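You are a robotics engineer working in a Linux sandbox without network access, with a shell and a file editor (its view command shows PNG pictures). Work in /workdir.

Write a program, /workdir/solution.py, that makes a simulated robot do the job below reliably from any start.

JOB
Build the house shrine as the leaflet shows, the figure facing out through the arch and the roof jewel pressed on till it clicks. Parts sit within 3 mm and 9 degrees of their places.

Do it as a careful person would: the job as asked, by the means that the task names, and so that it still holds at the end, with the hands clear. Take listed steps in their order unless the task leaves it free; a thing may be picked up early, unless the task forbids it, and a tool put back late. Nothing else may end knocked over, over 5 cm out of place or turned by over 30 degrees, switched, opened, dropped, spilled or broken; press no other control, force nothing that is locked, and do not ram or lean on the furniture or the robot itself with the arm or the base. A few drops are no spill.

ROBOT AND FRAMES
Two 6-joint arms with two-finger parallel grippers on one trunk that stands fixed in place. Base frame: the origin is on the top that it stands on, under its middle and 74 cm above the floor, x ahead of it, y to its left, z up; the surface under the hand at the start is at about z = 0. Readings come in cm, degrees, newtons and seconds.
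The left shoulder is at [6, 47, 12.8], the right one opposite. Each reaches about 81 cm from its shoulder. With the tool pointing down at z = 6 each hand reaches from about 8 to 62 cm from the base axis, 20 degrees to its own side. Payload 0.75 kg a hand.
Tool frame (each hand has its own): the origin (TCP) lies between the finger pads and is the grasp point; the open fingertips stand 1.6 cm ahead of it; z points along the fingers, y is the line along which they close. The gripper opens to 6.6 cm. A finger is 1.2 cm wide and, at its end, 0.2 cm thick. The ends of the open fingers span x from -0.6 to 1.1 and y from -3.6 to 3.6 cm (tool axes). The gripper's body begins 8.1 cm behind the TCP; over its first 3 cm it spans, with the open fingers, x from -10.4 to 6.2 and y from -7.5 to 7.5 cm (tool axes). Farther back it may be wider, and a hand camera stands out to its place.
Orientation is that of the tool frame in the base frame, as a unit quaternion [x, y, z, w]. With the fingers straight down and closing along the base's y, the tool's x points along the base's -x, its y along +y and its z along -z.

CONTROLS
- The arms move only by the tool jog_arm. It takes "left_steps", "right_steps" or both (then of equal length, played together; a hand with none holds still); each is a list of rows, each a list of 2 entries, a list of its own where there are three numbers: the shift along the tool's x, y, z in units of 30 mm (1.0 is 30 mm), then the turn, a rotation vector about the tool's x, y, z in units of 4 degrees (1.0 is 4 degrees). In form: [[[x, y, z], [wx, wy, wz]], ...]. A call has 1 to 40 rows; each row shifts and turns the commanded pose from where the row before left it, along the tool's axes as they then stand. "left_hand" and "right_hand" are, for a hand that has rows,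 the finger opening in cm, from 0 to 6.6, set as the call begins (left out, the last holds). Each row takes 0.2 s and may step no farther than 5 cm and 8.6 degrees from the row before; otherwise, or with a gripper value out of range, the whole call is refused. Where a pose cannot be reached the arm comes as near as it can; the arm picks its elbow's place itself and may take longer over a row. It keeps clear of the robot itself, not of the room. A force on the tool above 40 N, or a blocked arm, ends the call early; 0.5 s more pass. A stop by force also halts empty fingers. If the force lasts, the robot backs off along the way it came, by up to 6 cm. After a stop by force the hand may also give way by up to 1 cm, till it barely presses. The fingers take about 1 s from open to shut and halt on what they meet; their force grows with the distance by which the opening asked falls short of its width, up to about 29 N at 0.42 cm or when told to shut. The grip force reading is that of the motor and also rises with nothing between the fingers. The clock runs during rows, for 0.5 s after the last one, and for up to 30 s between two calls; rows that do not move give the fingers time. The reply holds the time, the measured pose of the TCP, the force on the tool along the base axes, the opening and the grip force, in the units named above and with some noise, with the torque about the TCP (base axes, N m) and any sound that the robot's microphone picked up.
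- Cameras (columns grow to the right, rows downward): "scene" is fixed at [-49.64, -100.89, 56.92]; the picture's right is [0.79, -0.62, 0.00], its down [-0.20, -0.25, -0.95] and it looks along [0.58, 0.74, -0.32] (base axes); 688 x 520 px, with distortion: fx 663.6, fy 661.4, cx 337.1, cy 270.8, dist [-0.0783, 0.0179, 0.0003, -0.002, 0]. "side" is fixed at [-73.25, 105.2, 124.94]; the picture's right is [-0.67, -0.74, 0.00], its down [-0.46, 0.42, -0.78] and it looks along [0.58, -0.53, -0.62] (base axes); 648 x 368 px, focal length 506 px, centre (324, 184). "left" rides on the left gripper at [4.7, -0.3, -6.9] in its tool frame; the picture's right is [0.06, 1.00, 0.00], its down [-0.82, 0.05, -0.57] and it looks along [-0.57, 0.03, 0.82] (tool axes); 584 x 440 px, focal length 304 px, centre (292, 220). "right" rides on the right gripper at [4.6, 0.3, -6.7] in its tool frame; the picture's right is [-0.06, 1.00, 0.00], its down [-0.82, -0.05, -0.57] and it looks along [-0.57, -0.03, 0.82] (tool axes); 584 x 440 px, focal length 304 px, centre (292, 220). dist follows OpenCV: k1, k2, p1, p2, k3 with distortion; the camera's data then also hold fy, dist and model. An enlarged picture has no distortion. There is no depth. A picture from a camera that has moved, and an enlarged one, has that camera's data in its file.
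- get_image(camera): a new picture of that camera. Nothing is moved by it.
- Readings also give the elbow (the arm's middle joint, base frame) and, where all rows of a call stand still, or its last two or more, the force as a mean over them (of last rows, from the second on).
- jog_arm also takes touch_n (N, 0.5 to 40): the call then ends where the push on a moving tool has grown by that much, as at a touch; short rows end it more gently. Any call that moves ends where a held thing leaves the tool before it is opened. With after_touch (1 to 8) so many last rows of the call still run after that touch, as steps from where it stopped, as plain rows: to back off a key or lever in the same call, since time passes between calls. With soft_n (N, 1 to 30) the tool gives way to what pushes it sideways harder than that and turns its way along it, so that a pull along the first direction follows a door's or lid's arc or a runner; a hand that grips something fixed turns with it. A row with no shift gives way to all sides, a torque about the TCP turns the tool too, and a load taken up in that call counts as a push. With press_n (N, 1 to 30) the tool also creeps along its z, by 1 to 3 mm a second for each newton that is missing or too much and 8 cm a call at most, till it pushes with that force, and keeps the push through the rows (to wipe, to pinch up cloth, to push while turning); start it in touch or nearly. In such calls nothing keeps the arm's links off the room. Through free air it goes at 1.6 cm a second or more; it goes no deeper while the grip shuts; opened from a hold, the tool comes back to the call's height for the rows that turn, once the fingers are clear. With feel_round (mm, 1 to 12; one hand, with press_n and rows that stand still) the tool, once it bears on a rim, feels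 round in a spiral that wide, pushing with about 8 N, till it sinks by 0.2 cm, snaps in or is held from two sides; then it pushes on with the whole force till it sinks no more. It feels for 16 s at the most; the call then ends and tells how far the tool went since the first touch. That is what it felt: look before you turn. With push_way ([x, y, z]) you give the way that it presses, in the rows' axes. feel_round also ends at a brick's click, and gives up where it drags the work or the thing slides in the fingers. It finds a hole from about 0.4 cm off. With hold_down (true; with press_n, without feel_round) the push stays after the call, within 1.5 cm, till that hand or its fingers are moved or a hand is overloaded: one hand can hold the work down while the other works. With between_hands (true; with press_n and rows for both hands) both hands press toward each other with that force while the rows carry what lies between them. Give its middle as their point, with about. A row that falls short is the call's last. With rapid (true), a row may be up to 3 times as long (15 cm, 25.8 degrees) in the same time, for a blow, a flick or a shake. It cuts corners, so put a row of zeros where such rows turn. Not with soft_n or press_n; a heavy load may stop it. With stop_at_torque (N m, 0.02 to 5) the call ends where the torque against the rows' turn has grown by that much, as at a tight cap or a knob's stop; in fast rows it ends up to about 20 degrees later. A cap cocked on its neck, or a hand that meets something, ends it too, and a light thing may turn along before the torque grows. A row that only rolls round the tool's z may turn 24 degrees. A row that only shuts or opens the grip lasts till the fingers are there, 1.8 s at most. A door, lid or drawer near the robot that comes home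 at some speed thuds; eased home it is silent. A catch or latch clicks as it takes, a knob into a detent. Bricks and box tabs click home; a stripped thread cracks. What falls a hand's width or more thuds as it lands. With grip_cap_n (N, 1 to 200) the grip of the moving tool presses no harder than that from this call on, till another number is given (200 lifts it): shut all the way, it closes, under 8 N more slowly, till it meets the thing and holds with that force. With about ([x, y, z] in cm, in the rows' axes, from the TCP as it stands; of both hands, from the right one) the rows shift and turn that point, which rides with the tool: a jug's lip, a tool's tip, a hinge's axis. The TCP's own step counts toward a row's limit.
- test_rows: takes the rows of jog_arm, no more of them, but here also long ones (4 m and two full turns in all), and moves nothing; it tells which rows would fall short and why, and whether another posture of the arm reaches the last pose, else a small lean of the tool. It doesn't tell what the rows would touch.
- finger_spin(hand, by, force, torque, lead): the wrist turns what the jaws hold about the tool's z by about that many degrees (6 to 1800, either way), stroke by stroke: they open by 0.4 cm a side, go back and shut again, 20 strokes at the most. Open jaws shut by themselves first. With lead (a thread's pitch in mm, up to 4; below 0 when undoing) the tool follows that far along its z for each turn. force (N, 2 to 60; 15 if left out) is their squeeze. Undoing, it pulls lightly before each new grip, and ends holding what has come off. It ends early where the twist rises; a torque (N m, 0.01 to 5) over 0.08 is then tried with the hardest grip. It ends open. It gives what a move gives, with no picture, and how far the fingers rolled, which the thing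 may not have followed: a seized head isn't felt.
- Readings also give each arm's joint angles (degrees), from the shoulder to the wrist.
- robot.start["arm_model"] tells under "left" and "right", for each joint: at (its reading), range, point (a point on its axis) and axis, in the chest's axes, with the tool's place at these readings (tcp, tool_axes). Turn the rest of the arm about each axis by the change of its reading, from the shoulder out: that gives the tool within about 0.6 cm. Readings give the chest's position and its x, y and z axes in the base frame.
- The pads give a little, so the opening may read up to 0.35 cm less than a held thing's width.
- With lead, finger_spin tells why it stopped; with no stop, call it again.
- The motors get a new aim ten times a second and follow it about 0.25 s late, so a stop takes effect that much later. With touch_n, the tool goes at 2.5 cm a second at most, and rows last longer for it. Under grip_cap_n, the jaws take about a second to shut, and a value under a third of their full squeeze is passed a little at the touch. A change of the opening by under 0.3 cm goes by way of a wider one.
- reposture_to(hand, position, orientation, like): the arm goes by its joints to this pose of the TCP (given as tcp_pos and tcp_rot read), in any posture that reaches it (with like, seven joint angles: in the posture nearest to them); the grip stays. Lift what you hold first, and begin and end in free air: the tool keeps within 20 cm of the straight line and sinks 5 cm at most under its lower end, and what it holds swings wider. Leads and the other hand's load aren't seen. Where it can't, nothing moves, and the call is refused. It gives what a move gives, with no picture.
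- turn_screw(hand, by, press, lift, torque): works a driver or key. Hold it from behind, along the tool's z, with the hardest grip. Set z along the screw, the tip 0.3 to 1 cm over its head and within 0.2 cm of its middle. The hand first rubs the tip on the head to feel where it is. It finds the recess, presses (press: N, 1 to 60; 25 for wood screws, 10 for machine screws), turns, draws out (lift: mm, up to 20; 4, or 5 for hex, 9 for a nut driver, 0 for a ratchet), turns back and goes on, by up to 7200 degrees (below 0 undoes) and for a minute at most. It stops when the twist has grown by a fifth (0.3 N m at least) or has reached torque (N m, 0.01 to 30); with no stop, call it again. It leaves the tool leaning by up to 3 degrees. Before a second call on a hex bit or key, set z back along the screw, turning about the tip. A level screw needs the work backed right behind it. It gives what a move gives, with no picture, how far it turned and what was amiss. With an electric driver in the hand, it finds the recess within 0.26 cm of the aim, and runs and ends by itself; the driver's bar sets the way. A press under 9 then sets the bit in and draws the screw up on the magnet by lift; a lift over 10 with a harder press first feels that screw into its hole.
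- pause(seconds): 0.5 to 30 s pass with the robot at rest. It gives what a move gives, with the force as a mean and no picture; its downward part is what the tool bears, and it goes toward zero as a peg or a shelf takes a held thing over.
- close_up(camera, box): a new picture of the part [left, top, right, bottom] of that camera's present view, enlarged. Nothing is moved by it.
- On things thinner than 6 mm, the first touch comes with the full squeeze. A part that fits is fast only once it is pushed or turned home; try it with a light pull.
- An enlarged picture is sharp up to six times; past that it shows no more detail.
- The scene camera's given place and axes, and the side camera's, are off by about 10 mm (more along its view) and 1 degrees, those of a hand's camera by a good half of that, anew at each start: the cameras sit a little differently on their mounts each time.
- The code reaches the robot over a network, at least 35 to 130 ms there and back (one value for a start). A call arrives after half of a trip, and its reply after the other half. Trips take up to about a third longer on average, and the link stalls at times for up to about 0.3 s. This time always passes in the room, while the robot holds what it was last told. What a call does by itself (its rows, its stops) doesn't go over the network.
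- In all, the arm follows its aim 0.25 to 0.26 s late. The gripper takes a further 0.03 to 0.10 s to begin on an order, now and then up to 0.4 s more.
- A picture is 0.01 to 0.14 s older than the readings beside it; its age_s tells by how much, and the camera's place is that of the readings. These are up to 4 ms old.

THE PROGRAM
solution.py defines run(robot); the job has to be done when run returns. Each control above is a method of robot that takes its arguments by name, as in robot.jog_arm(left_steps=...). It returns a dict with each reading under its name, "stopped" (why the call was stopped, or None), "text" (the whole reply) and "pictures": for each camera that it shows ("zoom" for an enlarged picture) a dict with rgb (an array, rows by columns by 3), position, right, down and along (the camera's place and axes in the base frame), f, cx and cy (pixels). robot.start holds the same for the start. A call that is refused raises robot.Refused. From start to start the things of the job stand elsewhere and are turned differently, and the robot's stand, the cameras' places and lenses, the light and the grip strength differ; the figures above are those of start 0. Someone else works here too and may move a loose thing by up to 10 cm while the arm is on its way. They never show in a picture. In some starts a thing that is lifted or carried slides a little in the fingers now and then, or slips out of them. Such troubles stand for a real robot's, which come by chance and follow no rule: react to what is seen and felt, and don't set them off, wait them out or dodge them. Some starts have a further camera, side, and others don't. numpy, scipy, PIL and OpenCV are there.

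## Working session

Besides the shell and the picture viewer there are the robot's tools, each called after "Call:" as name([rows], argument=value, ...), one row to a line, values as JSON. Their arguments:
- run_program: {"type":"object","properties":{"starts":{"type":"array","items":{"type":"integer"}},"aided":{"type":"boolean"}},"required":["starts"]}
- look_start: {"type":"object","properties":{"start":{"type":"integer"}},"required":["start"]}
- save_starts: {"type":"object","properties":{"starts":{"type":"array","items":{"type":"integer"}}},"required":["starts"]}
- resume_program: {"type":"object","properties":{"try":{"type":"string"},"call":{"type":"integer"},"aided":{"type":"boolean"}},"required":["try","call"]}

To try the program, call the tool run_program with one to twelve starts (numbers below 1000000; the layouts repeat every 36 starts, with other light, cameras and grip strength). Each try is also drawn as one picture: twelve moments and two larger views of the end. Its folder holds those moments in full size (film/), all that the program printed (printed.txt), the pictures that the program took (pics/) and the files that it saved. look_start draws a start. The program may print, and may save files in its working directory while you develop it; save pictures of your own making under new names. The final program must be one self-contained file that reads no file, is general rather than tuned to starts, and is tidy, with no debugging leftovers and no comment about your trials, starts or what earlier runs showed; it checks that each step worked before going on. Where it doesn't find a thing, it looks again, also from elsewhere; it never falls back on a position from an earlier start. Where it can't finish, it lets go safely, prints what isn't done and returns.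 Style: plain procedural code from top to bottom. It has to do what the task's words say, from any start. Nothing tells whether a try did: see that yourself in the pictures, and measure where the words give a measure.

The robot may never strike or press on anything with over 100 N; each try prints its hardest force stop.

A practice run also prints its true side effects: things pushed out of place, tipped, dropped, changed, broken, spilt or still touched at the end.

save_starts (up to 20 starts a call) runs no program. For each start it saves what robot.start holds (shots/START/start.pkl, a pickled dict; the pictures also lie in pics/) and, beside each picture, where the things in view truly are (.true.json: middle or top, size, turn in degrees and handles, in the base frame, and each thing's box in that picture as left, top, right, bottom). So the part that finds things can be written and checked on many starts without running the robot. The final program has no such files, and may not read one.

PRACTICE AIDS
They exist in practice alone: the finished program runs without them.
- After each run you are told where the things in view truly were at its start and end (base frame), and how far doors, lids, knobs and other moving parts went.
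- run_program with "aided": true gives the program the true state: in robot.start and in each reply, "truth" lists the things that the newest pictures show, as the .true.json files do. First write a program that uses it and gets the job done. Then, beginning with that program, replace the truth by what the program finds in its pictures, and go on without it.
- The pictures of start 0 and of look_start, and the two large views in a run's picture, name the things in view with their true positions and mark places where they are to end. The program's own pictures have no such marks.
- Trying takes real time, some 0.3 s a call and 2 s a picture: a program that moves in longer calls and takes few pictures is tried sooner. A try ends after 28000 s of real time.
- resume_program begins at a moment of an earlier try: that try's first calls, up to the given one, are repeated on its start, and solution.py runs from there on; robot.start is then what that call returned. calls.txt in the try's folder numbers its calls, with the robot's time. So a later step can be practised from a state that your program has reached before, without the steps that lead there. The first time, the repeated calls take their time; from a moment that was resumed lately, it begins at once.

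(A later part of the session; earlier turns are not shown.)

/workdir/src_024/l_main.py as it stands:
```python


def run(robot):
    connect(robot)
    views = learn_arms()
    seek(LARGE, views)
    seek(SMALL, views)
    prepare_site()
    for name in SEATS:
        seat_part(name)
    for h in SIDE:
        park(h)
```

```bash
cd /workdir && cat src/i_grip.py src/j_handle.py
```

```text
# ---------------------------------------------------------------- choosing grips and places

RECESS = 0.6
# Where each part belongs on the base, in the leaflet's order.
SEATS = {
    'halo': flat(0, 5.7, DECK - 1), 'lotus': flat(0, PEG, DECK), 'figure': flat(0, PEG, DECK + 1.7),
    **{'post %d' % (n + 1): flat(4.5 * i, 3 + 4.5 * j, DECK - 1) for n, (i, j) in enumerate(CORNERS)},
    'plain': flat(0, 7.5, DECK), 'lattice 1': flat(-4.5, 3, DECK, 90), 'lattice 2': flat(4.5, 3, DECK, 90), 'arch': flat(0, -1.5, DECK),
    'bowl': flat(0, -6.9, DECK - RECESS), 'candlestick 1': flat(-5, -6.9, DECK - RECESS), 'candlestick 2': flat(5, -6.9, DECK - RECESS),
    'lid': flat(0, -6.9, DECK - RECESS + 2.18), 'ceiling': flat(0, 3, DECK + 12), 'roof': flat(0, 3, DECK + 13), 'jewel': flat(0, 3, DECK + 18.12)}
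ROUND, QUARTERS, HALVES = range(0, 360, 15), range(0, 360, 90), (0, 180)
TILTS = np.array([0, 12, 24, 36, -18])
Grip = namedtuple('Grip', 'tip width opening yaws turns depth')
# Height of the fingertips on the part, its width there, the opening beforehand, the directions of the grip,
# the turns of the part that make no difference, and how deep the part goes into its seat.
GRIPS = dict(
    base=Grip(2.45, 0.94, 2.8, QUARTERS, [0], 0.0), halo=Grip(8.2, 0.5, 2.2, [0], HALVES, 1.0),
    lotus=Grip(0.5, 4.35, 6.2, range(0, 90, 15), QUARTERS, 0.9), figure=Grip(3.7, 2.9, 5.2, ROUND, [0], 0.9),
    post=Grip(11.0, 1.8, 3.6, [0], QUARTERS, 1.0), plain=Grip(10.0, 0.5, 1.9, [0], HALVES, 12.0),
    lattice=Grip(8.6, 0.5, 2.2, [0], HALVES, 12.0), arch=Grip(10.4, 0.5, 2.2, [0], HALVES, 12.0),
    bowl=Grip(1.5, 4.0, 6.0, [0], ROUND, RECESS), candlestick=Grip(4.7, 0.98, 3.0, [0], ROUND, RECESS),
    lid=Grip(1.75, 1.24, 3.2, [0], ROUND, 0.62), ceiling=Grip(1.15, 3.0, 5.0, [0], QUARTERS, 1.0),
    roof=Grip(3.9, 3.36, 5.4, [0], QUARTERS, 1.4), jewel=Grip(0.85, 2.25, 4.2, [0], ROUND, 0.9))
PINCH = np.array([0.27, 0.0, 1.6])
LIFT = 4.5
SHIFT_COST = 2.5


def holds(kind):
    """The tool's poses in the frame of a part: one row for each grip, one column for each equivalent turn."""
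    grip, rows = GRIPS[kind], []
    for yaw, tilt in product(grip.yaws, TILTS):
        R = aim(yaw, tilt)
        T = pose((0, PEG * (kind == 'base'), grip.tip + 0.5 * abs(R[2, 0]) + 0.4 * abs(R[2, 2])) - R @ (PINCH - (0, 0, 0.4)), R)
        rows.append([flat(0, 0, 0, turn) @ T for turn in grip.turns])
    return np.array(rows)


HOLDS = {kind: holds(kind) for kind in GRIPS}


def strain(h, tools, rise):
    """How awkward tool poses and the way up from them are for an arm; infinite where it cannot take them."""
    low, high = inverse(h, tools), inverse(h, raised(tools, rise))
    cost = ((np.maximum(62 - high[..., 2], 0) / 24) ** 2 + (np.maximum(35 - low[..., 4], 0) / 15) ** 2 + (low[..., 3] / 90) ** 2
            + (np.maximum(np.abs(low[..., 5]) - 150, 0) / 20) ** 2 + np.maximum(np.abs(low - high).max(-1) / rise - 4, 0) / 3)
    return np.where((np.minimum(slack(low), slack(high)) > 1) & (np.abs(low[..., 3]) < 110), cost, np.inf)


def crowding(tools, rise, gap, space, least=0.15):
    """How little room the hand has at tool poses and on the way up from them; infinite where it has none."""
    balls, room = hand_balls(gap), np.inf
    for height in np.linspace(0, rise, 2 + int(rise / 3)):
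        points = np.moveaxis(raised(tools, height)[..., :3, :] @ np.c_[balls[:, :3], np.ones(len(balls))].T, -1, -2)
        free = box_distance(points.reshape(-1, 3), space).reshape(points.shape[:-1])
        free = np.minimum(free, np.where(balls[:, 3] > 1, points[..., 2] - 0.5, 9)) - balls[:, 3]
        room = np.minimum(room, np.min(free - 0.6 * (balls[:, 3] > 1), axis=-1))
    return np.where(room > least, 0.5 / np.clip(room, 0.15, 2.0), np.inf)


def seat_rise(name):
    return GRIPS[kind_of(name)].depth + 3.0


def room_costs(name, T, rise, things):
    """The cost of each grip and turn for the tilt that it needs and for the room that it has among the things."""
    kind = kind_of(name)
    near = {n: P for n, P in things.items() if n != name and (n == 'leaflet' or norm(P[:2, 3] - T[:2, 3]) < 32)}
    tilts = np.tile(TILTS, len(GRIPS[kind].yaws))[:, None]
    return crowding(T @ HOLDS[kind], rise, GRIPS[kind].opening, obstacles('left', things=near, partner=False)) + (tilts / 70) ** 2


def costs(name, T, rise, things):
    """The cost of having a part in hand at a pose, for each arm, grip and turn."""
    return np.array([strain(h, T @ HOLDS[kind_of(name)], rise) for h in SIDE]) + room_costs(name, T, rise, things)


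def fits_arm(h, name, tool, rise, things, least=0.15):
    """Whether the whole arm has room at a tool pose and above it."""
    hand, space = hand_balls(GRIPS[kind_of(name)].opening), obstacles(h, [name], things, partner=False)
    return all(clearance(h, inverse(h, raised(tool, z)), hand, space)[0] > least for z in (0, rise))


def choose_grip(name, target, rise, things):
    """The cost, the arm and the hold that best suit both picking a part up and putting it at the target."""
    hold, hands = HOLDS[kind_of(name)], list(SIDE)
    pick, place = costs(name, things[name], LIFT, things), costs(name, target, rise, things)
    for _ in range(60):
        total = pick + place.min(2, keepdims=True)
        arm, grip, first = np.unravel_index(total.argmin(), total.shape)
        last = place[arm, grip].argmin()
        if np.isinf(total.min()):
            break
        if not fits_arm(hands[arm], name, target @ hold[grip, last], rise, things):
            place[arm, grip, last] = np.inf
        elif not fits_arm(hands[arm], name, things[name] @ hold[grip, first], LIFT, things):
            pick[arm, grip, first] = np.inf
        else:
            return total.min(), hands[arm], hold[grip, first]
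    return np.inf, None, None


def foreseen(site, name):
    """The things as they will stand when it is a part's turn."""
    earlier = list(SEATS)[:list(SEATS).index(name)]
    return {**THINGS, 'base': site, **{part: site @ SEATS[part] for part in earlier}}


def covered(poses, name):
    """Points spread over the ground that a thing covers at each of some poses."""
    a, b = BLOCKS[kind_of(name)][0][:2]
    points = np.array(list(product(np.linspace(-a, a, 2 + int(a)), np.linspace(-b, b, 2 + int(b)), [0.5], [1])))
    return (poses[..., :3, :] @ points.T).swapaxes(-1, -2)


def gaps(points, names):
    """How far each of an array of points stays from the named things."""
    space = obstacles('left', things={n: THINGS[n] for n in names}, partner=False)
    return box_distance(points.reshape(-1, 3), space).reshape(points.shape[:-1])


def way(A, B):
    """Poses on the straight way from one to another."""
    step = between(A, B)
    return np.array([nudge(A, step * share) for share in np.linspace(0, 1, 2 + int(norm(step[:3]) / 2 + norm(step[3:]) * 6))])


def resting_place(name, site):
    """A free place on the table, off the base's way to its site, where a part can be put down and taken to its seat from."""
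    kind, here, seat, later = kind_of(name), THINGS[name], site @ SEATS[name], foreseen(site, name)
    spots = GROUND[::6, ::6][free_ground([name])[::6, ::6]]
    swept = covered(way(THINGS['base'], site), 'base').reshape(-1, 3)
    room = np.minimum(gaps(spots, set(THINGS) - {name}), cdist(spots, swept).min(1) - 1) - BLOCKS[kind][0][0]
    keep = (room > 2.5) & (spots[:, 0] > 12) & (np.abs(spots[:, 1]) < 40)
    turns = range(0, 360 // len(GRIPS[kind].turns), 45)
    places = np.array([flat(x, y, 0, yaw) for x, y, _ in spots[keep] for yaw in turns])
    there = np.array([strain(h, places[:, None, None] @ HOLDS[kind], LIFT) for h in SIDE]).min(3)
    total = 8 / np.minimum(np.repeat(room[keep], len(turns)), 8) + np.linalg.norm(places[:, :2, 3] - here[:2, 3], axis=1) / 50
    for T, rise, things in ((here, LIFT, THINGS), (seat, seat_rise(name), later)):
        total = total + (there + costs(name, T, rise, things).min(2)[:, None]).min((0, 2))
    for T in places[np.argsort(total)[:12]]:
        if choose_grip(name, T, LIFT, THINGS)[1] and choose_grip(name, seat, seat_rise(name), {**later, name: T})[1]:
            return T
    raise Trouble('no place to put the %s down' % name)


def site_cost(site, blockers):
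    """The cost of building at a site, and all small parts that have to be put elsewhere first."""
    total, blockers = 0.0, list(blockers)
    for name, seat in SEATS.items():
        things = {n: T for n, T in foreseen(site, name).items() if n == name or n not in blockers or T is not THINGS[n]}
        cost = np.inf if name in blockers else choose_grip(name, site @ seat, seat_rise(name), things)[0]
        if name in SMALL and cost > 3.5:
            aside = choose_grip(name, site @ seat, seat_rise(name), {**things, name: raised(site @ seat, 0.5)})[0]
            if name in blockers or aside + SHIFT_COST < cost:
                cost, blockers = aside + SHIFT_COST, blockers + [name] * (name not in blockers)
        total += min(cost, 40)
    return total, blockers


def building_site():
    """The place for the base from which the arms best reach all seats, and the small parts that are in the way there."""
    here, fixed = THINGS['base'], set(THINGS) - set(SMALL) - {'base'}
    sites = np.array([here] + [flat(x, y, 0, yaw_of(here) + turn) for x, y, turn in product(range(16, 42, 2), range(-13, 11, 2), range(-24, 25, 12))])
    points = covered(sites, 'base')
    room = np.minimum(gaps(points, fixed), np.linalg.norm(points, axis=2) - 7).min(1)
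    sites, room = (a[(room > 1.2) | (np.arange(len(room)) == 0)] for a in (sites, room))
    effort = 6 / np.clip(room, 1, 6) + [norm(between(here, T) * (1, 1, 1, 12, 12, 12)) / 12 + 1.5 * (n > 0) for n, T in enumerate(sites)]
    total = effort.copy()
    for name, seat in SEATS.items():
        things = foreseen(np.eye(4), name)
        built = {n: T for n, T in things.items() if T is not THINGS[n]}
        pick = costs(name, THINGS[name], LIFT, {n: T for n, T in things.items() if n not in built}).min(2)
        if name in SMALL:
            pick = np.minimum(pick, min(pick.min(), 9) + SHIFT_COST)
        place = np.array([strain(h, (sites @ seat)[:, None, None] @ HOLDS[kind_of(name)], seat_rise(name)) for h in SIDE])
        place = place + room_costs(name, seat, seat_rise(name), built)
        total += np.minimum((place.min(3) + pick[:, None]).min((0, 2)), 40)
    options, checked = [], []
    for n in np.argsort(total)[:200]:
        swept = covered(way(here, sites[n]), 'base')
        if n == 0 or gaps(swept, fixed).min() > min(1.0, room[0] - 0.3):
            blockers = [name for name in SMALL if n and gaps(swept, [name]).min() < 1.2]
            options.append((total[n] + SHIFT_COST * len(blockers), n, blockers))
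    for _, n, blockers in sorted(options):
        if len(checked) > 5 and min(checked)[0] < 45 or len(checked) > 20:
            break
        if all(norm(between(sites[n], sites[m]) * (1, 1, 1, 12, 12, 12)) > 3 for _, m, _ in checked):
            if n == 0 or choose_grip('base', sites[n], LIFT, {k: T for k, T in THINGS.items() if k not in blockers})[1]:
                cost, blockers = site_cost(sites[n], blockers)
                checked.append((cost + effort[n], n, blockers))
    _, n, blockers = min(checked, default=(0, 0, []))
    return sites[n], blockers


# ---------------------------------------------------------------- fine moves, picking up and putting down

SWING = np.array([0.8, 0.0, 1.2, 0.8, 1.0, 0.8])  # degrees that take up each joint's slack
DRAG = np.array([0.18, 0.0, 0.4, 0.17, 0.25, 0.15])
STIFFNESS = np.radians([43, 265, 227, 10, 37, 10])  # N m to a degree
STROKE = 1.2


def pinned(h, goal, point, shoulder):
    """Joint angles with the given shoulder angle that put a point of the tool where the goal pose has it."""
    q, weights = inverse(h, goal), np.array([50, 50, 50, 0.7, 0.7, 2.0])
    q[1] = shoulder
    for _ in range(4):
        tool, axes, points = chain(h, q)
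        miss = np.r_[apply(goal, point) - apply(tool, point), np.degrees(between(tool, goal)[3:])]
        J = np.vstack([np.radians(np.cross(axes, apply(tool, point) - points).T), axes.T]) * (1, 0, 1, 1, 1, 1)
        q = q + np.linalg.lstsq(J * weights[:, None], miss * weights, rcond=None)[0]
    return q


def poise(h, goal, point, height):
    """Bring the shoulder, the joint with most friction, to its angle at the goal while the tool stays at a height over that.
    It keeps still during the fine moves that follow, which steer the given point of the tool."""
    arm, wanted = ARM[h], inverse(h, goal)[1]
    for _ in range(5):
        off = wanted - arm['q'][1]
        if abs(off) < 0.4:
            break
        command = led(h, [pinned(h, raised(goal, height), point, wanted)])[0]
        command[1] = wanted + np.sign(off) * max(np.sign(off) * (arm['command'] - arm['q'])[1], 0.6)
        play(h, np.linspace(arm['command'], command, 3)[1:], 1)
    low, high = (pinned(h, raised(goal, z), point, arm['q'][1]) for z in (0, STROKE))
    back = np.where(high >= low, 1, -1)
    arm['stance'] = dict(point=point, shoulder=arm['q'][1], preload=back * np.maximum(SWING - np.abs(high - low), 0), bias=-back * DRAG, strokes=0)


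def height_over(h, goal):
    point = ARM[h]['stance']['point']
    return apply(ARM[h]['tool'], point)[2] - apply(goal, point)[2]


def sink(h, goal, heights, gain=0.0, preloads=0.0, swing=0.0):
    """Move finely through heights over the goal, the shoulder turning by swing. With a gain, the bias of the commands learns
    from where the move ends. Tells the height reached."""
    arm, stance, turns = ARM[h], ARM[h]['stance'], np.linspace(0, swing, len(heights) + 1)[1:]
    rows = np.array([pinned(h, raised(goal, z), stance['point'], arm['q'][1] + turn) for z, turn in zip(heights, turns)])
    rows += stance['bias'] + np.outer(preloads, stance['preload'])
    rows[:, 1] = stance['shoulder'] + turns
    play(h, rows)
    stance['shoulder'] += swing
    stance['bias'] += gain * (arm['command'] - arm['q'] - stance['bias'])
    return height_over(h, goal)


def stroke(h, goal, height, further=()):
    """Come down to a height over the goal with each joint's slack taken up the same way; learn from it, or go on through further heights."""
    stance, heights = ARM[h]['stance'], np.r_[height + STROKE * np.array([1, 0.6, 0.24, 0]), further]
    stance['strokes'] += 1
    return sink(h, goal, heights, 0 if further else max(1 / stance['strokes'], 0.3), [1, 0.6] + [0] * (len(heights) - 2))


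def bear_down(h, goal, end, step=0.4):
    """Lower the tool to a height over the goal, never aiming far below where it is. Tells the height at which it has stopped."""
    height, stalls = height_over(h, goal), 0
    while height > end + 0.1 and stalls < 2 and not LINK['clicked']:
        before, height = height, sink(h, goal, np.linspace(height, max(height - step, end - 0.1) - 0.15 * stalls, 4)[1:])
        stalls = stalls + 1 if before - height < 0.1 else 0
    return height


def glide(h, goal, end):
    """Lower the tool a long way, with the shoulder too, to about a height over the goal. Tells the height at which it has stopped."""
    height, stalls = height_over(h, goal), 0
    while height > end + 0.4 and stalls < 2:
        heights = np.linspace(height, max(height - 1.3, end), 5)[1:]
        swing = inverse(h, raised(goal, heights[-1]))[1] - ARM[h]['q'][1]
        before, height = height, sink(h, goal, heights, 0.5 * (stalls == 0), swing=swing / (1 + stalls))
        stalls = stalls + 1 if before - height < 0.15 else 0
    return height


def press(h, force):
    """Push straight down with about so many newtons."""
    arm, stance = ARM[h], ARM[h]['stance']
    tool, axes, points = chain(h, arm['q'])
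    torques = -force * np.cross(axes, apply(tool, stance['point']) - points)[:, 2] / 100
    lead = np.where(SWING > 0, stance['bias'], BAND)
    play(h, np.linspace(arm['command'], arm['q'] + lead + torques / STIFFNESS, 4)[1:])


def lift_hand(h, height, pace=0.4):
    """Go straight up, as far as the arm reaches."""
    path = straight(h, ARM[h]['tool'], raised(ARM[h]['tool'], height))
    path = [q for q in path if q[2] > LOWEST[2] - 6]
    if path:
        follow(h, [path], 1, pace)


def owner_of(name):
    return next((owner for owner, parts in STORED.items() if name in parts), name)


def beside(T, but=()):
    """The models and poses of the known things round a place."""
    return known([name for name, P in THINGS.items() if name in but or norm(P[:2, 3] - T[:2, 3]) > 24])


def sight(h, name):
    """Look at a thing from the hand that hovers over it, and note its exact place. Tells whether it is there."""
    owner = owner_of(name)
    family, T = [owner] + list(STORED.get(owner, {})), THINGS[owner]
    view = look(h, bounds(owner, T, 1.5))
    found = locate([view], whole(owner), T, spread((0.4, 0.4, 0.08), (0.3, 0.3, 1.0 if owner in STORED else 2.5)), beside(T, family))
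    there = found['share'] > 0.35 and found['share'] + found['suits'] > 0.8
    if there:
        put(owner, found['T'])
    return there


def find_again(name):
    """Search for a thing that is not where it was."""
    owner = owner_of(name)
    before = THINGS[owner]
    forget(owner)
    try:
        seek([owner], [], before[:3, 3])
    finally:
        put(owner, THINGS.get(owner, before))


def grasp(name, target, rise):
    """Close a hand on a thing, with a grip that also suits its target. Gives the hand."""
    grip = GRIPS[kind_of(name)]
    for attempt in range(4):
        _, h, hold = choose_grip(name, target, rise, THINGS)
        if h is None:
            raise Trouble('no grip on the %s is within reach' % name)
        park(other(h))
        set_gap(h, grip.opening, 3)
        go(h, inverse(h, raised(THINGS[name] @ hold, LIFT)), 3)
        if sight(h, name):
            goal = THINGS[name] @ hold
            poise(h, goal, PINCH, 2.8)
            sink(h, goal, (2.6, 2.1, 1.7), 1.0)
            sink(h, goal, (1.3, 0.9, 0.6), 0.6)
            if bear_down(h, goal, 0.0, 0.6) < 0.35:
                off = apply(inv(ARM[h]['tool']) @ goal, PINCH) - PINCH
                set_gap(h, 0, 5)
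                if abs(ARM[h]['gap'] - grip.width + 0.1) < 0.25 + 0.08 * grip.width:
                    ARM[h].update(held=(name, pose(off * (1, 0, 1)) @ inv(hold)), pinch=ARM[h]['gap'], skew=np.eye(4))
                    STORED.get(owner_of(name), {}).pop(name, None)
                    ARM[h]['origin'] = THINGS.pop(name)
                    return h
                set_gap(h, grip.opening, 5)
            lift_hand(h, LIFT)
        find_again(name)
    raise Trouble('the %s could not be grasped' % name)


def held_pose(h):
    return ARM[h]['skew'] @ ARM[h]['tool'] @ ARM[h]['held'][1]


def carry(h, target, rise, shift):
    """Take the held part to its target plus a shift, at the handiest of its equivalent turns. Gives the target at that turn."""
    name, inside = ARM[h]['held']
    grip, ARM[h]['skew'] = GRIPS[kind_of(name)], np.eye(4)
    targets = np.array([target @ flat(0, 0, 0, turn) for turn in grip.turns])
    tools = targets @ inv(inside)
    cost = strain(h, tools, rise) + crowding(tools, rise, grip.opening, obstacles(h, partner=False), -0.15)
    for n in np.argsort(cost)[:np.isfinite(cost).sum()]:
        if fits_arm(h, name, tools[n], rise, THINGS, -0.15):
            go(h, inverse(h, moved(tools[n], shift)))
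            return targets[n]
    raise Trouble('the place of the %s is out of reach' % name)


def release(h):
    """Take the strain off the held part, let go of it and draw the hand up."""
    arm = ARM[h]
    name, THINGS[arm['held'][0]] = arm['held'][0], held_pose(h)
    play(h, [arm['q'] + np.clip(arm['command'] - arm['q'], -BAND, BAND)], 1)
    arm['held'] = None
    set_gap(h, GRIPS[kind_of(name)].opening, 5)
    lift_hand(h, LIFT)


def put_down(h, place):
    """Stand the held part at a place on the table, or back where it came from."""
    name, inside = ARM[h]['held']
    place = carry(h, place, LIFT, (0, 0, 2.5))
    goal = place @ inv(inside)
    poise(h, goal, inside[:3, 3], 2.3)
    sink(h, goal, (2.0, 1.5, 1.0), 1.0)
    bear_down(h, goal, -0.3)
    release(h)
    THINGS[name] = pose((*THINGS[name][:2, 3], place[2, 3]), place[:3, :3])


def shift_aside(name, site):
    place = resting_place(name, site)
    h = grasp(name, place, LIFT)
    lift_hand(h, LIFT)
    put_down(h, place)
    if not sight(h, name):
        find_again(name)


def look_after_base():
    """Note where the base stands now, with all that is on it."""
    found = examine('base', THINGS['base'])[1]
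    if found is None:
        find_again('base')
    put('base', level(THINGS['base'] if found is None else found))


def slide_base(site):
    """Draw the base over the table by its peg."""
    h = grasp('base', site, LIFT)
    inside = ARM[h]['held'][1]
    start = held_pose(h)
    follow(h, [inverse(h, way(start, flat(*site[:2, 3], start[2, 3], yaw_of(site)))[1:] @ inv(inside))], 2, 0.25)
    release(h)
    put('base', flat(*THINGS['base'][:2, 3], 0, yaw_of(site)))
    look_after_base()


def prepare_site():
    """Bring the base to where both arms can build on it."""
    for attempt in range(3):
        site, blockers = building_site()
        for name in blockers:
            shift_aside(name, site)
        if norm(between(THINGS['base'], site)) < 0.01:
            break
        slide_base(site)
        if norm(between(THINGS['base'], site) * (1, 1, 1, 0, 0, 12)) < 1.5:
            break
    put('base', level(THINGS['base']))
```

```bash
cd /workdir && cat src/k_build.py src/l_main.py exp/log.py
```

```text
# ---------------------------------------------------------------- seating the parts

POSTS = ['post 1', 'post 2', 'post 3', 'post 4']
LOST = {}
STORED_FLAT = list(STORED['rack'])
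PANELS = {'plain': POSTS[:2], 'lattice 1': POSTS[::2], 'lattice 2': POSTS[1::2], 'arch': POSTS[2:]}
# The parts that each part stands on or in; the others stand on the base itself.
SUPPORTS = dict(PANELS, figure=['lotus'], lid=['bowl'], ceiling=POSTS, roof=['ceiling'], jewel=['roof'])
# How far a part may lie off its known place in the hand, in cm along and degrees about the tool's axes.
CARRIED, MEASURED, PUSHED = ((0.2, 0.1, 0.2), (0.7, 2.0, 0.7)), ((0.1, 0.04, 0.1), (0.4, 0.8, 0.4)), ((0.06, 0.03, 0.08), (0.3, 2.0, 0.3))


def nearest_turn(name, T, like):
    """The equivalent of a part's pose that is turned most like another."""
    turns = GRIPS[kind_of(name)].turns
    off = yaw_of(like) - yaw_of(T)
    return T @ flat(0, 0, 0, off if turns == ROUND else off - wrap(off, 360 / len(turns)))


def seat_of(name):
    """Where a part has to go, given how its supports stand."""
    seat, supports = SEATS[name], SUPPORTS.get(name, [])
    if not supports:
        return THINGS['base'] @ seat
    meant, found = [], []
    for support in supports:
        point = seat[:3, 3] + (0, 0, GRIPS[kind_of(name)].depth)
        if len(supports) > 1:
            point[:2] = SEATS[support][:2, 3] + 0.16 * (name in PANELS) * (seat - SEATS[support])[:2, 3]
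        meant.append(point)
        found.append(apply(STORED['base'][support] @ inv(SEATS[support]), point))
    meant, found = np.array(meant), np.array(found)
    a, b = ((p - p.mean(0)) @ (1, 1j, 0) for p in (meant, found))
    turn = np.degrees(np.angle(np.vdot(a, b))) if len(supports) > 1 else yaw_of(STORED['base'][supports[0]]) * (0.5 if name == 'figure' else 1)
    return THINGS['base'] @ moved(seat, np.mean(found - meant, axis=0)) @ flat(0, 0, 0, turn)


def key_points(name, T):
    """The points of a part at a pose, and of its seat, that a camera should see."""
    kind = kind_of(name)
    a, b, _, _, _ = BLOCKS[kind][0]
    ring = np.array([(i * a, j * b, 0) for i, j in CORNERS]) * (0.7 if BLOCKS[kind][0][4] else 1.05)
    top = min(BLOCKS[kind][-1][3], GRIPS[kind].tip)
    mouth = raised(THINGS['base'] @ SEATS[name], GRIPS[kind].depth + 0.1)
    return np.r_[apply(T, ring + (0, 0, 0.5)), apply(T, ring + (0, 0, top)), apply(mouth, ring)]


def skewed_look(h, points, give):
    """A picture, placed by what is known of the arm's error at the shrine; give is the share of that error that may be left."""
    view = dict(look(h, points), skew=ARM[h]['skew'], give=give)
    move_view(view, view['skew'])
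    return view


def observe(h, name, T, stay, move, give=1.0):
    """Pictures of a part at the shrine: by the other hand from where it is and from a new place, and last by the hand at the part."""
    arm, g, points = ARM[h], other(h), key_points(name, T)
    centre, size = points.mean(0), norm(np.ptp(points, axis=0))
    frame = np.r_[points + (2.5, 2.5, 1.5), points - (2.5, 2.5, 2.5), points + (2.5, -2.5, 0), points - (2.5, -2.5, 0)]
    views = [skewed_look(g, frame, give)] if stay else []
    if move:
        if ARM[g]['gap'] < WIDE - 0.5:
            set_gap(g, WIDE, 2)
        hand, depth = hand_balls(GRIPS[kind_of(name)].opening, arm['held']), T[2, 3] - (THINGS['base'] @ SEATS[name])[2, 3]
        spare = np.concatenate([np.concatenate(arm_balls(h, inverse(h, raised(arm['tool'], z)), hand)) for z in (-depth, -depth / 2, 3)])
        ways = [camera(g)['T'][:3, 3] - centre] + [arm['tool'][:3, 0]] * (name in STORED_FLAT) if stay else [arm['tool'][:3, 1]]
        face(g, points, far=(14 + 0.5 * size, 22 + 0.7 * size), rise=(10, 35) if name in ('ceiling', 'roof') else (22, 48), skip=[name],
             unlike=[centre + direction * (1, 1, 0) for direction in ways], spare=spare)
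        ARM[g]['skew'] = np.eye(4)
        views.append(skewed_look(g, frame, max(give, 1.0)))
    for view in views:
        then = forward(h, view['partner'])
        view.update(drift=then @ inv(arm['tool']), hand=view['hand'] + [(fingers(arm['gap']), arm['skew'] @ then)])
    return views + [dict(skewed_look(h, frame, give), drift=np.eye(4))]


def anchor(view, name, guess, pivot, others):
    """Move a view so that it shows the shrine where that is noted. Gives the camera as a body that may give about the pivot."""
    base, shift, turn = THINGS['base'], 0.3 * view['give'], 0.5 * view['give']
    found = locate([view], whole('base', [name]), base, spread(shift, turn, lever=pivot - base[:3, 3]), others + [(SHAPES[kind_of(name)], guess)])
    view['anchored'] = found['share'] > 0.5
    M = base @ inv(found['T']) if view['anchored'] else np.eye(4)
    move_view(view, M)
    return dict(body(None, pose(pivot), spread(shift, turn)), T=M @ pose(pivot))


def gauge(name, views, guess, doubt, held, least, yaws=(0,)):
    """Measure a part at the shrine together with its supports and the errors of the arms. Gives its pose, or None where less than
    the least share of its edges is found."""
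    base, model, supports = THINGS['base'], SHAPES[kind_of(name)], SUPPORTS.get(name, [])
    others, pivot = beside(base, ['base', name] + list(STORED['base'])), key_points(name, guess)[-4:].mean(0)
    cameras = [anchor(view, name, guess, pivot, others) for view in views]
    keep = [n for n, view in enumerate(views) if view['anchored'] or held and view is views[-1]]
    if len(keep) < 1 + held:
        return None
    views, cameras = [views[n] for n in keep], [cameras[n] for n in keep]
    ride = cameras[-1]['T'] @ pose(-pivot) if held else np.eye(4)
    wider = doubt + spread(0.12 * views[-1]['give'], 0.2)
    part = recognise(views, model, ride @ guess, wider, yaws, others + [(whole('base', [name]), base)])
    part.update(guess=guess if len(yaws) == 1 else inv(ride) @ part['T'], doubt=doubt, held=held)
    bodies = [part, body(whole('base', [name] + supports), base, spread(0.005, 0.02))]
    bodies += [body(SHAPES[kind_of(s)], flat(*THINGS[s][:3, 3], yaw_of(THINGS[s])), spread(0.05, (0.8, 0.8, 2.0))) for s in supports]
    fit(views, bodies, others, cameras, (9, 6, 4, 3, 2.5) if name in PANELS else (6, 4, 3, 2.5))
    if part['share'] < least:
        return None
    for support, b in zip(supports, bodies[2:]):
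        STORED['base'][support] = nearest_turn(support, inv(base) @ b['T'], SEATS[support])
    for view, b in zip(views, cameras):
        ARM[view['arm']]['skew'] = b['T'] @ pose(-pivot) @ view['skew']
    put('base', base)
    return part['T']


def measure_held(h, stay, move, doubt, give, least=0.45, yaws=(0,)):
    """Find how the held part lies in the hand, and how the hand stands to the shrine. Tells whether the part was seen."""
    arm, name = ARM[h], ARM[h]['held'][0]
    views = observe(h, name, held_pose(h), stay, move, give)
    tool, T = arm['skew'] @ arm['tool'], held_pose(h)
    T = gauge(name, views, T, spread(*doubt, tool[:3, :3], apply(tool, PINCH) - T[:3, 3]), True, least, yaws)
    if T is not None:
        arm['held'] = (name, inv(arm['skew'] @ arm['tool']) @ T)
    return T is not None


def goal_of(h, seat):
    """The tool's pose, as it is read, when the held part sits in the seat."""
    name, inside = ARM[h]['held']
    return inv(ARM[h]['skew']) @ nearest_turn(name, seat, held_pose(h)) @ inv(inside)


def misfit(name, T):
    """How far a part's pose is off its seat: sideways, upward (cm) and turned (degrees)."""
    seat = seat_of(name)
    off = between(seat, nearest_turn(name, T, seat))
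    return norm(off[:2]), off[2], np.degrees(norm(off[3:]))


def line_up(h, roving):
    """Measure the held part over its seat and learn the stroke that will take it in; a roving partner looks from two new places.
    Gives the seat."""
    name = ARM[h]['held'][0]
    depth, yaws = GRIPS[kind_of(name)].depth, dict(lotus=(-30, -15, 0, 15, 30), figure=(-20, 0, 20)).get(name, [0])
    if not any(measure_held(h, n > 0 or not roving, n > 0 or roving, [np.multiply(d, 1 + n) for d in CARRIED], 1 + n / 2, yaws=yaws) for n in range(3)):
        raise Trouble('the %s is not seen at the shrine' % name)
    goal = goal_of(h, seat_of(name))
    poise(h, raised(goal, depth - 0.3), ARM[h]['held'][1][:3, 3], 2.4)
    for _ in range(3):
        stroke(h, goal, depth + 1.0)
    if not measure_held(h, True, roving, MEASURED, 0.4, yaws=[yaw / 2 for yaw in yaws]):
        measure_held(h, True, True, CARRIED, 1.0, yaws=yaws)
    stroke(h, goal_of(h, seat_of(name)), depth + 0.7)
    return seat_of(name)


def feed_panel(h, seat):
    """Feed a panel down its grooves. Tells whether both have taken it: one that has missed turns in the fingers or pushes a post aside."""
    name, inside = ARM[h]['held']
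    for _ in range(7):
        measure_held(h, True, False, PUSHED, 0.3, 0.35)
        goal, tops = goal_of(h, seat), [apply(THINGS[post], (0, 0, 13)) for post in PANELS[name]]
        height, twist = height_over(h, goal), np.degrees(between(inside, ARM[h]['held'][1])[4])
        if abs(twist) > 1.6 or (norm(tops[0] - tops[1]) - 9) * height / 12 > 0.22:
            return False
        if height < 9.6:
            glide(h, goal, 0.7)
            return True
        end = height - (0.35 if height > 11.7 else 0.7)
        if (bear_down(h, goal, end, 0.35) > end + 0.22) if height > 11.2 else (glide(h, goal, 8.7) > 9.5):
            return False
    return False


def click_home(h):
    """Press the held jewel on, a little harder each time, till it clicks."""
    for force in (6, 9, 12):
        if not LINK['clicked']:
            press(h, force)


def insert(h, seat):
    """Lower the lined-up part into its seat. Tells whether it can be let go there."""
    name = ARM[h]['held'][0]
    depth = GRIPS[kind_of(name)].depth
    stroke(h, goal_of(h, seat), depth + 0.35, [depth + z for z in (0.35, 0.15, 0.0, -0.15, -0.35)])
    if name in PANELS and not feed_panel(h, seat):
        return False
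    bear_down(h, goal_of(h, seat), -0.2)
    if LINK['clicked']:
        return True
    measure_held(h, True, False, PUSHED, 0.4, 0.35)
    side, up, _ = misfit(name, held_pose(h))
    if name in PANELS:
        return True
    if side > 0.35 or up > depth - 0.27:
        return False
    if name == 'jewel':
        click_home(h)
        return True
    if up > 0.2:
        press(h, 6)
    return misfit(name, held_pose(h))[1] < 0.35


def set_in(h):
    """Take the held part to the shrine, and try till it is in its seat."""
    name = ARM[h]['held'][0]
    kind, seat = kind_of(name), seat_of(name)
    away = unit((seat - THINGS['base'] @ SEATS['halo'])[:3, 3] * (1, 1, 0)) * (kind in ('lotus', 'figure', 'post'))
    carry(h, seat, seat_rise(name), away + (0, 0, GRIPS[kind].depth + 2.2))
    for attempt in range(10):
        seat = line_up(h, attempt % 2 == 0)
        if insert(h, seat):
            return
        lift_hand(h, GRIPS[kind].depth + 2.0 - height_over(h, goal_of(h, seat)))
    raise Trouble('the %s does not go into its seat' % name)


def confirm(h, name):
    """Look at a part that has been let go, and note how it stands on the shrine. Tells whether it is in its seat."""
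    guess = nearest_turn(name, seat_of(name), THINGS[name])
    for n in range(3):
        T = gauge(name, observe(h, name, guess, True, n > 0), guess, spread(0.12 * (1 + n), 1.5 * (1 + n)), False, 0.5 - 0.1 * n)
        if T is not None and (n == 2 or np.all(np.less(misfit(name, T), (0.3, 0.3, 8)))):
            base = THINGS['base']
            STORED['base'][name] = nearest_turn(name, inv(base) @ T, SEATS[name])
            put('base', level(nudge(base, sum(between(base, inv(ARM[g]['skew']) @ base) for g in SIDE) / 4)))
            return np.all(np.less(misfit(name, THINGS[name]), (0.35, 0.35, 9)))
    LOST[name] = THINGS.pop(name)[:3, 3]
    return False


def fetch(name):
    """Take a part up from wherever it is. Gives the hand."""
    if name in LOST:
        seek([name], [], LOST[name])
        del LOST[name]
    seat, rise, on_shrine = seat_of(name), seat_rise(name), name in STORED['base']
    if name in SMALL and not on_shrine and choose_grip(name, seat, rise, THINGS)[0] > 7:
        shift_aside(name, THINGS['base'])
    h = grasp(name, seat, rise)
    lift_hand(h, rise if on_shrine else LIFT)
    return h


def draw_up(h):
    """Lift the held part clear of what it may stand in; note it as lost if it has left the fingers."""
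    arm, name = ARM[h], ARM[h]['held'][0]
    over = between(seat_of(name), held_pose(h))
    if arm['gap'] < 0.9 * arm['pinch'] - 0.15:
        LOST[name], arm['held'] = arm['tool'][:3, 3] * (1, 1, 0), None
    lift_hand(h, max(seat_rise(name) - over[2], 1.0) if norm(over[:2]) < 3 else LIFT)


def holder():
    return next((h for h in SIDE if ARM[h]['held']), None)


def seat_part(name):
    """Put a part in its place on the shrine."""
    for attempt in range(4):
        try:
            if attempt:
                if holder():
                    draw_up(holder())
                look_after_base()
            h = holder() or fetch(name)
            set_in(h)
            release(h)
            seated = confirm(h, name)
            if LINK['clicked'] if name == 'jewel' else seated:
                return
        except Trouble as trouble:
            print(trouble)
    raise Trouble('the %s is not in its seat' % name)


# ---------------------------------------------------------------- the job

FAILURES = (Trouble, ArithmeticError, LookupError, ValueError, cv2.error)


def put_back(h):
    """Return what a hand still holds to where it was taken from."""
    if ARM[h]['held'] and ARM[h]['held'][0] != 'base':
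        draw_up(h)
        if ARM[h]['held']:
            put_down(h, ARM[h]['origin'])


def let_go(h):
    """Lower what a hand still holds onto whatever is under it, and open the fingers."""
    if ARM[h]['held']:
        name, inside = ARM[h]['held']
        goal = raised(ARM[h]['tool'], -held_pose(h)[2, 3])
        poise(h, ARM[h]['tool'], inside[:3, 3], 0.0)
        glide(h, goal, 0.0)
        release(h)


def run(robot):
    connect(robot)
    done = []
    try:
        views = learn_arms()
        seek(LARGE, views)
        seek(SMALL, views)
        prepare_site()
        for name in SEATS:
            seat_part(name)
            done.append(name)
    except FAILURES + (robot.Refused,) as failure:
        print('Stopped:', failure)
    for step, h in product((put_back, let_go, park), SIDE):
        try:
            step(h)
        except FAILURES + (robot.Refused,) as failure:
            print('While clearing the hands:', failure)
    left = [name for name in SEATS if name not in done]
    print('Not done: ' + ', '.join(left) if left else 'The shrine is built, and the jewel has clicked.')


# ---- development logging (not part of the final program)
import os, resource, pickle, time, traceback, zlib
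np.set_printoptions(precision=2, suppress=True, linewidth=200)
DEV = dict(calls=0, n=0, out=None)
DEG = np.array([1, 1, 1, 57.296, 57.296, 57.296])
_print = print


def print(*a):
    if DEV['out'] is None:
        DEV['out'] = open('trace.txt', 'a')
    _print('%6.1f #%d' % (LINK['reply']['time_s'], DEV['calls']), *a, file=DEV['out'], flush=True)
    if 'MOCK' in globals():
        _print('%6.1f' % LINK['reply']['time_s'], *a, flush=True)


class Counted:
    def __init__(s, robot):
        s.r, s.start, s.Refused = robot, robot.start, robot.Refused

    def __getattr__(s, k):
        def f(**a):
            r = getattr(s.r, k)(**a)
            DEV['calls'] += 1
            extra = [l for l in r['text'].split('\n') if not l.startswith(('left_', 'right_', 'chest', 'time_s'))]
            if k == 'jog_arm' and (r['stopped'] or any('sound' in l or 'hear' in l or 'click' in l or 'thud' in l for l in extra)):
                print('   !!', (r['stopped'] or '')[:90], [l for l in extra if 'heard' in l])
                DEV['score'] += '!' if r['stopped'] else '~'
            return r
        return f


def slim(v):
    return {k: (cv2.imencode('.jpg', x, [1, 93, cv2.IMWRITE_JPEG_SAMPLING_FACTOR, cv2.IMWRITE_JPEG_SAMPLING_FACTOR_444])[1] if k == 'img' else x)
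            for k, x in v.items() if k not in ('layers', 'hand')}


def state():
    return dict(ARM=ARM, SHOULDER=SHOULDER, THINGS=THINGS, STORED=STORED, ROOM=ROOM, SEEN=SEEN, LOST=LOST, calls=DEV['calls'])


def checkpoint(tag):
    pickle.dump(state(), open('state_%s.pkl' % tag.replace(' ', ''), 'wb'))
    if 'MOCK' in globals():
        pickle.dump(MOCK.__dict__, open('mock_%s.pkl' % tag.replace(' ', ''), 'wb'))
    print('CHECKPOINT', tag, 'cpu %.0f' % time.process_time())


def load_state(path):
    S = pickle.load(open(path, 'rb'))
    for h in SIDE:
        ARM[h].update(S['ARM'][h])
        SHOULDER[h][:] = S['SHOULDER'][h]
    for k in ('THINGS', 'STORED', 'ROOM', 'SEEN', 'LOST'):
        globals()[k].clear()
        globals()[k].update(S[k])
    DEV['calls'] = S['calls']


def record(kind, **data):
    DEV['n'] += 1
    os.makedirs('rec', exist_ok=True)
    pickle.dump(dict(data, kind=kind), open('rec/%03d_%s_%s.pkl' % (DEV['n'], kind, data.get('name', '').replace(' ', '')), 'wb'))
    return DEV['n']


def wrapped(name):
    def put_in(f):
        inner = globals()[name]
        globals()[name] = lambda *a, **k: f(inner, *a, **k)
    return put_in


def miss_of(h, goal):
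    point, tool = ARM[h]['stance']['point'], ARM[h]['tool']
    R = THINGS['base'][:3, :3] if 'base' in THINGS else np.eye(3)
    return np.r_[(apply(tool, point) - apply(goal, point)) @ R, np.degrees(between(goal, tool)[3:]) @ R]


@wrapped('gauge')
def _(inner, name, views, guess, doubt, held, least, yaws=(0,)):
    before, vs, seen = pickle.dumps(state()), [dict(slim(v), hands=[T for _, T in v['hand']]) for v in views], {}
    old = globals()['fit']

    def spy(views, bodies, *a):
        C = old(views, bodies, *a)
        seen.update(part=bodies[0], C=C, views=views, bodies=bodies)
        return C
    globals()['fit'] = spy
    T = inner(name, views, guess, doubt, held, least, yaws)
    globals()['fit'] = old
    n = record('gauge', name=name, views=vs, guess=guess, doubt=doubt, yaws=yaws, held=held, least=least, state=before, T=T)
    part, marks = seen['part'], ''.join('+' if v.get('anchored') else '-' for v in views)
    if len(seen['bodies']) > 1:
        B, seat = inv(THINGS['base']), seat_of(name)
        off = between(B @ seat, B @ nearest_turn(name, part['T'], seat)) * DEG
        tops = [apply(B @ THINGS[s], (0, 0, 13))[:2] - SEATS[s][:2, 3] for s in PANELS.get(name, [])]
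        print('  gauge', n, name, marks, 'OK' if T is not None else 'LOW', '%.2f' % part['share'], np.round(part['counts'][:, 0] / np.maximum(part['counts'][:, 1], 1), 2),
              'moved', between(B @ guess, B @ part['T']) * DEG, 'off', off, 'sd', np.sqrt(np.diag(seen['C'])[:3]) * 10, *tops)
    else:
        print('  gauge', n, name, 'FAILED', marks)
    return T


@wrapped('examine')
def _(inner, name, T):
    before = pickle.dumps(state())
    views, found = inner(name, T)
    record('examine', name=name, views=[slim(v) for v in views], guess=T, T=found, state=before)
    return views, found


@wrapped('sight')
def _(inner, h, name):
    owner = owner_of(name)
    T, before, seen = THINGS[owner], pickle.dumps(state()), {}
    old = globals()['locate']

    def spy(views, *a):
        seen.update(view=slim(views[0]), found=old(views, *a))
        return seen['found']
    globals()['locate'] = spy
    there = inner(h, name)
    globals()['locate'] = old
    n = record('sight', name=name, h=h, views=[seen['view']], state=before, T=seen['found']['T'])
    print('  sight', n, name, h, there, 'share %.2f suits %.2f' % (seen['found']['share'], seen['found']['suits']), between(T, seen['found']['T']) * DEG)
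    return there


@wrapped('poise')
def _(inner, h, goal, point, height):
    calls = DEV['calls']
    inner(h, goal, point, height)
    print('  poise', DEV['calls'] - calls, miss_of(h, goal), 'q', np.round(ARM[h]['q']))


@wrapped('sink')
def _(inner, h, goal, heights, *a, **k):
    height = inner(h, goal, heights, *a, **k)
    m = miss_of(h, goal)
    print('    sink %.2f: %.2f' % (heights[-1], height), m[[0, 1, 3, 4, 5]], 'fz', LINK['reply'][h + '_ft_force'][2])
    return height


@wrapped('press')
def _(inner, h, force):
    before = apply(ARM[h]['tool'], ARM[h]['stance']['point'])
    inner(h, force)
    print('    press', force, apply(ARM[h]['tool'], ARM[h]['stance']['point']) - before, LINK['reply'][h + '_ft_force'], LINK['clicked'])


for _name in ('insert', 'feed_panel', 'confirm'):
    @wrapped(_name)
    def _(inner, *a, _name=_name):
        result = inner(*a)
        print('  >>', _name, result)
        DEV['score'] += dict(insert='.x', feed_panel=('', 'f'), confirm=('', 'C'))[_name][not result]
        return result


@wrapped('grasp')
def _(inner, name, target, rise):
    h = inner(name, target, rise)
    print('  grasped', name, h, 'gap', ARM[h]['gap'], LINK['reply'][h + '_gripper_force'], 'tilt %.0f' % (180 - lean_of(ARM[h]['tool'])))
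    return h


@wrapped('building_site')
def _(inner):
    site, blockers = inner()
    print('site', THINGS['base'][:2, 3], round(yaw_of(THINGS['base'])), '->', site[:2, 3], round(yaw_of(site)), blockers)
    return site, blockers


@wrapped('seat_part')
def _(inner, name):
    if DEV.get('parts') and kind_of(name) not in DEV['parts'] or name in STORED['base']:
        return
    if LINK['reply']['time_s'] > DEV['limit']:
        raise Trouble('time limit')
    print('=====', name)
    DEV['score'] += ' ' + name[:2]
    try:
        inner(name)
    except Exception:
        print(traceback.format_exc())
        raise
    checkpoint(name)
    if name == DEV.get('last'):
        raise Trouble('last part')


@wrapped('prepare_site')
def _(inner):
    if not STORED['base']:
        checkpoint('survey')
        inner()
        checkpoint('site')


@wrapped('learn_arms')
def _(inner):
    if not DEV.get('resume'):
        return inner()
    load_state(DEV['resume'])
    take_in(LINK['robot'].start)
    return []


@wrapped('run')
def _(inner, robot):
    DEV.update(score='', limit=DEV.get('limit', 3000))
    tag = os.environ.get('FROM')
    if tag:
        MOCK.__dict__.update(pickle.load(open('mock_%s.pkl' % tag.replace(' ', ''), 'rb')))
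        MOCK.cpu = 0
        MOCK.start.update(MOCK.reply())
        DEV.update(resume='state_%s.pkl' % tag.replace(' ', ''), last=os.environ.get('TO'))
    inner(Counted(robot))
    _print('built', len(STORED['base']), LINK['clicked'], DEV['score'], 'cpu %.0f' % time.process_time(), 'MB', resource.getrusage(0).ru_maxrss // 1024)
```

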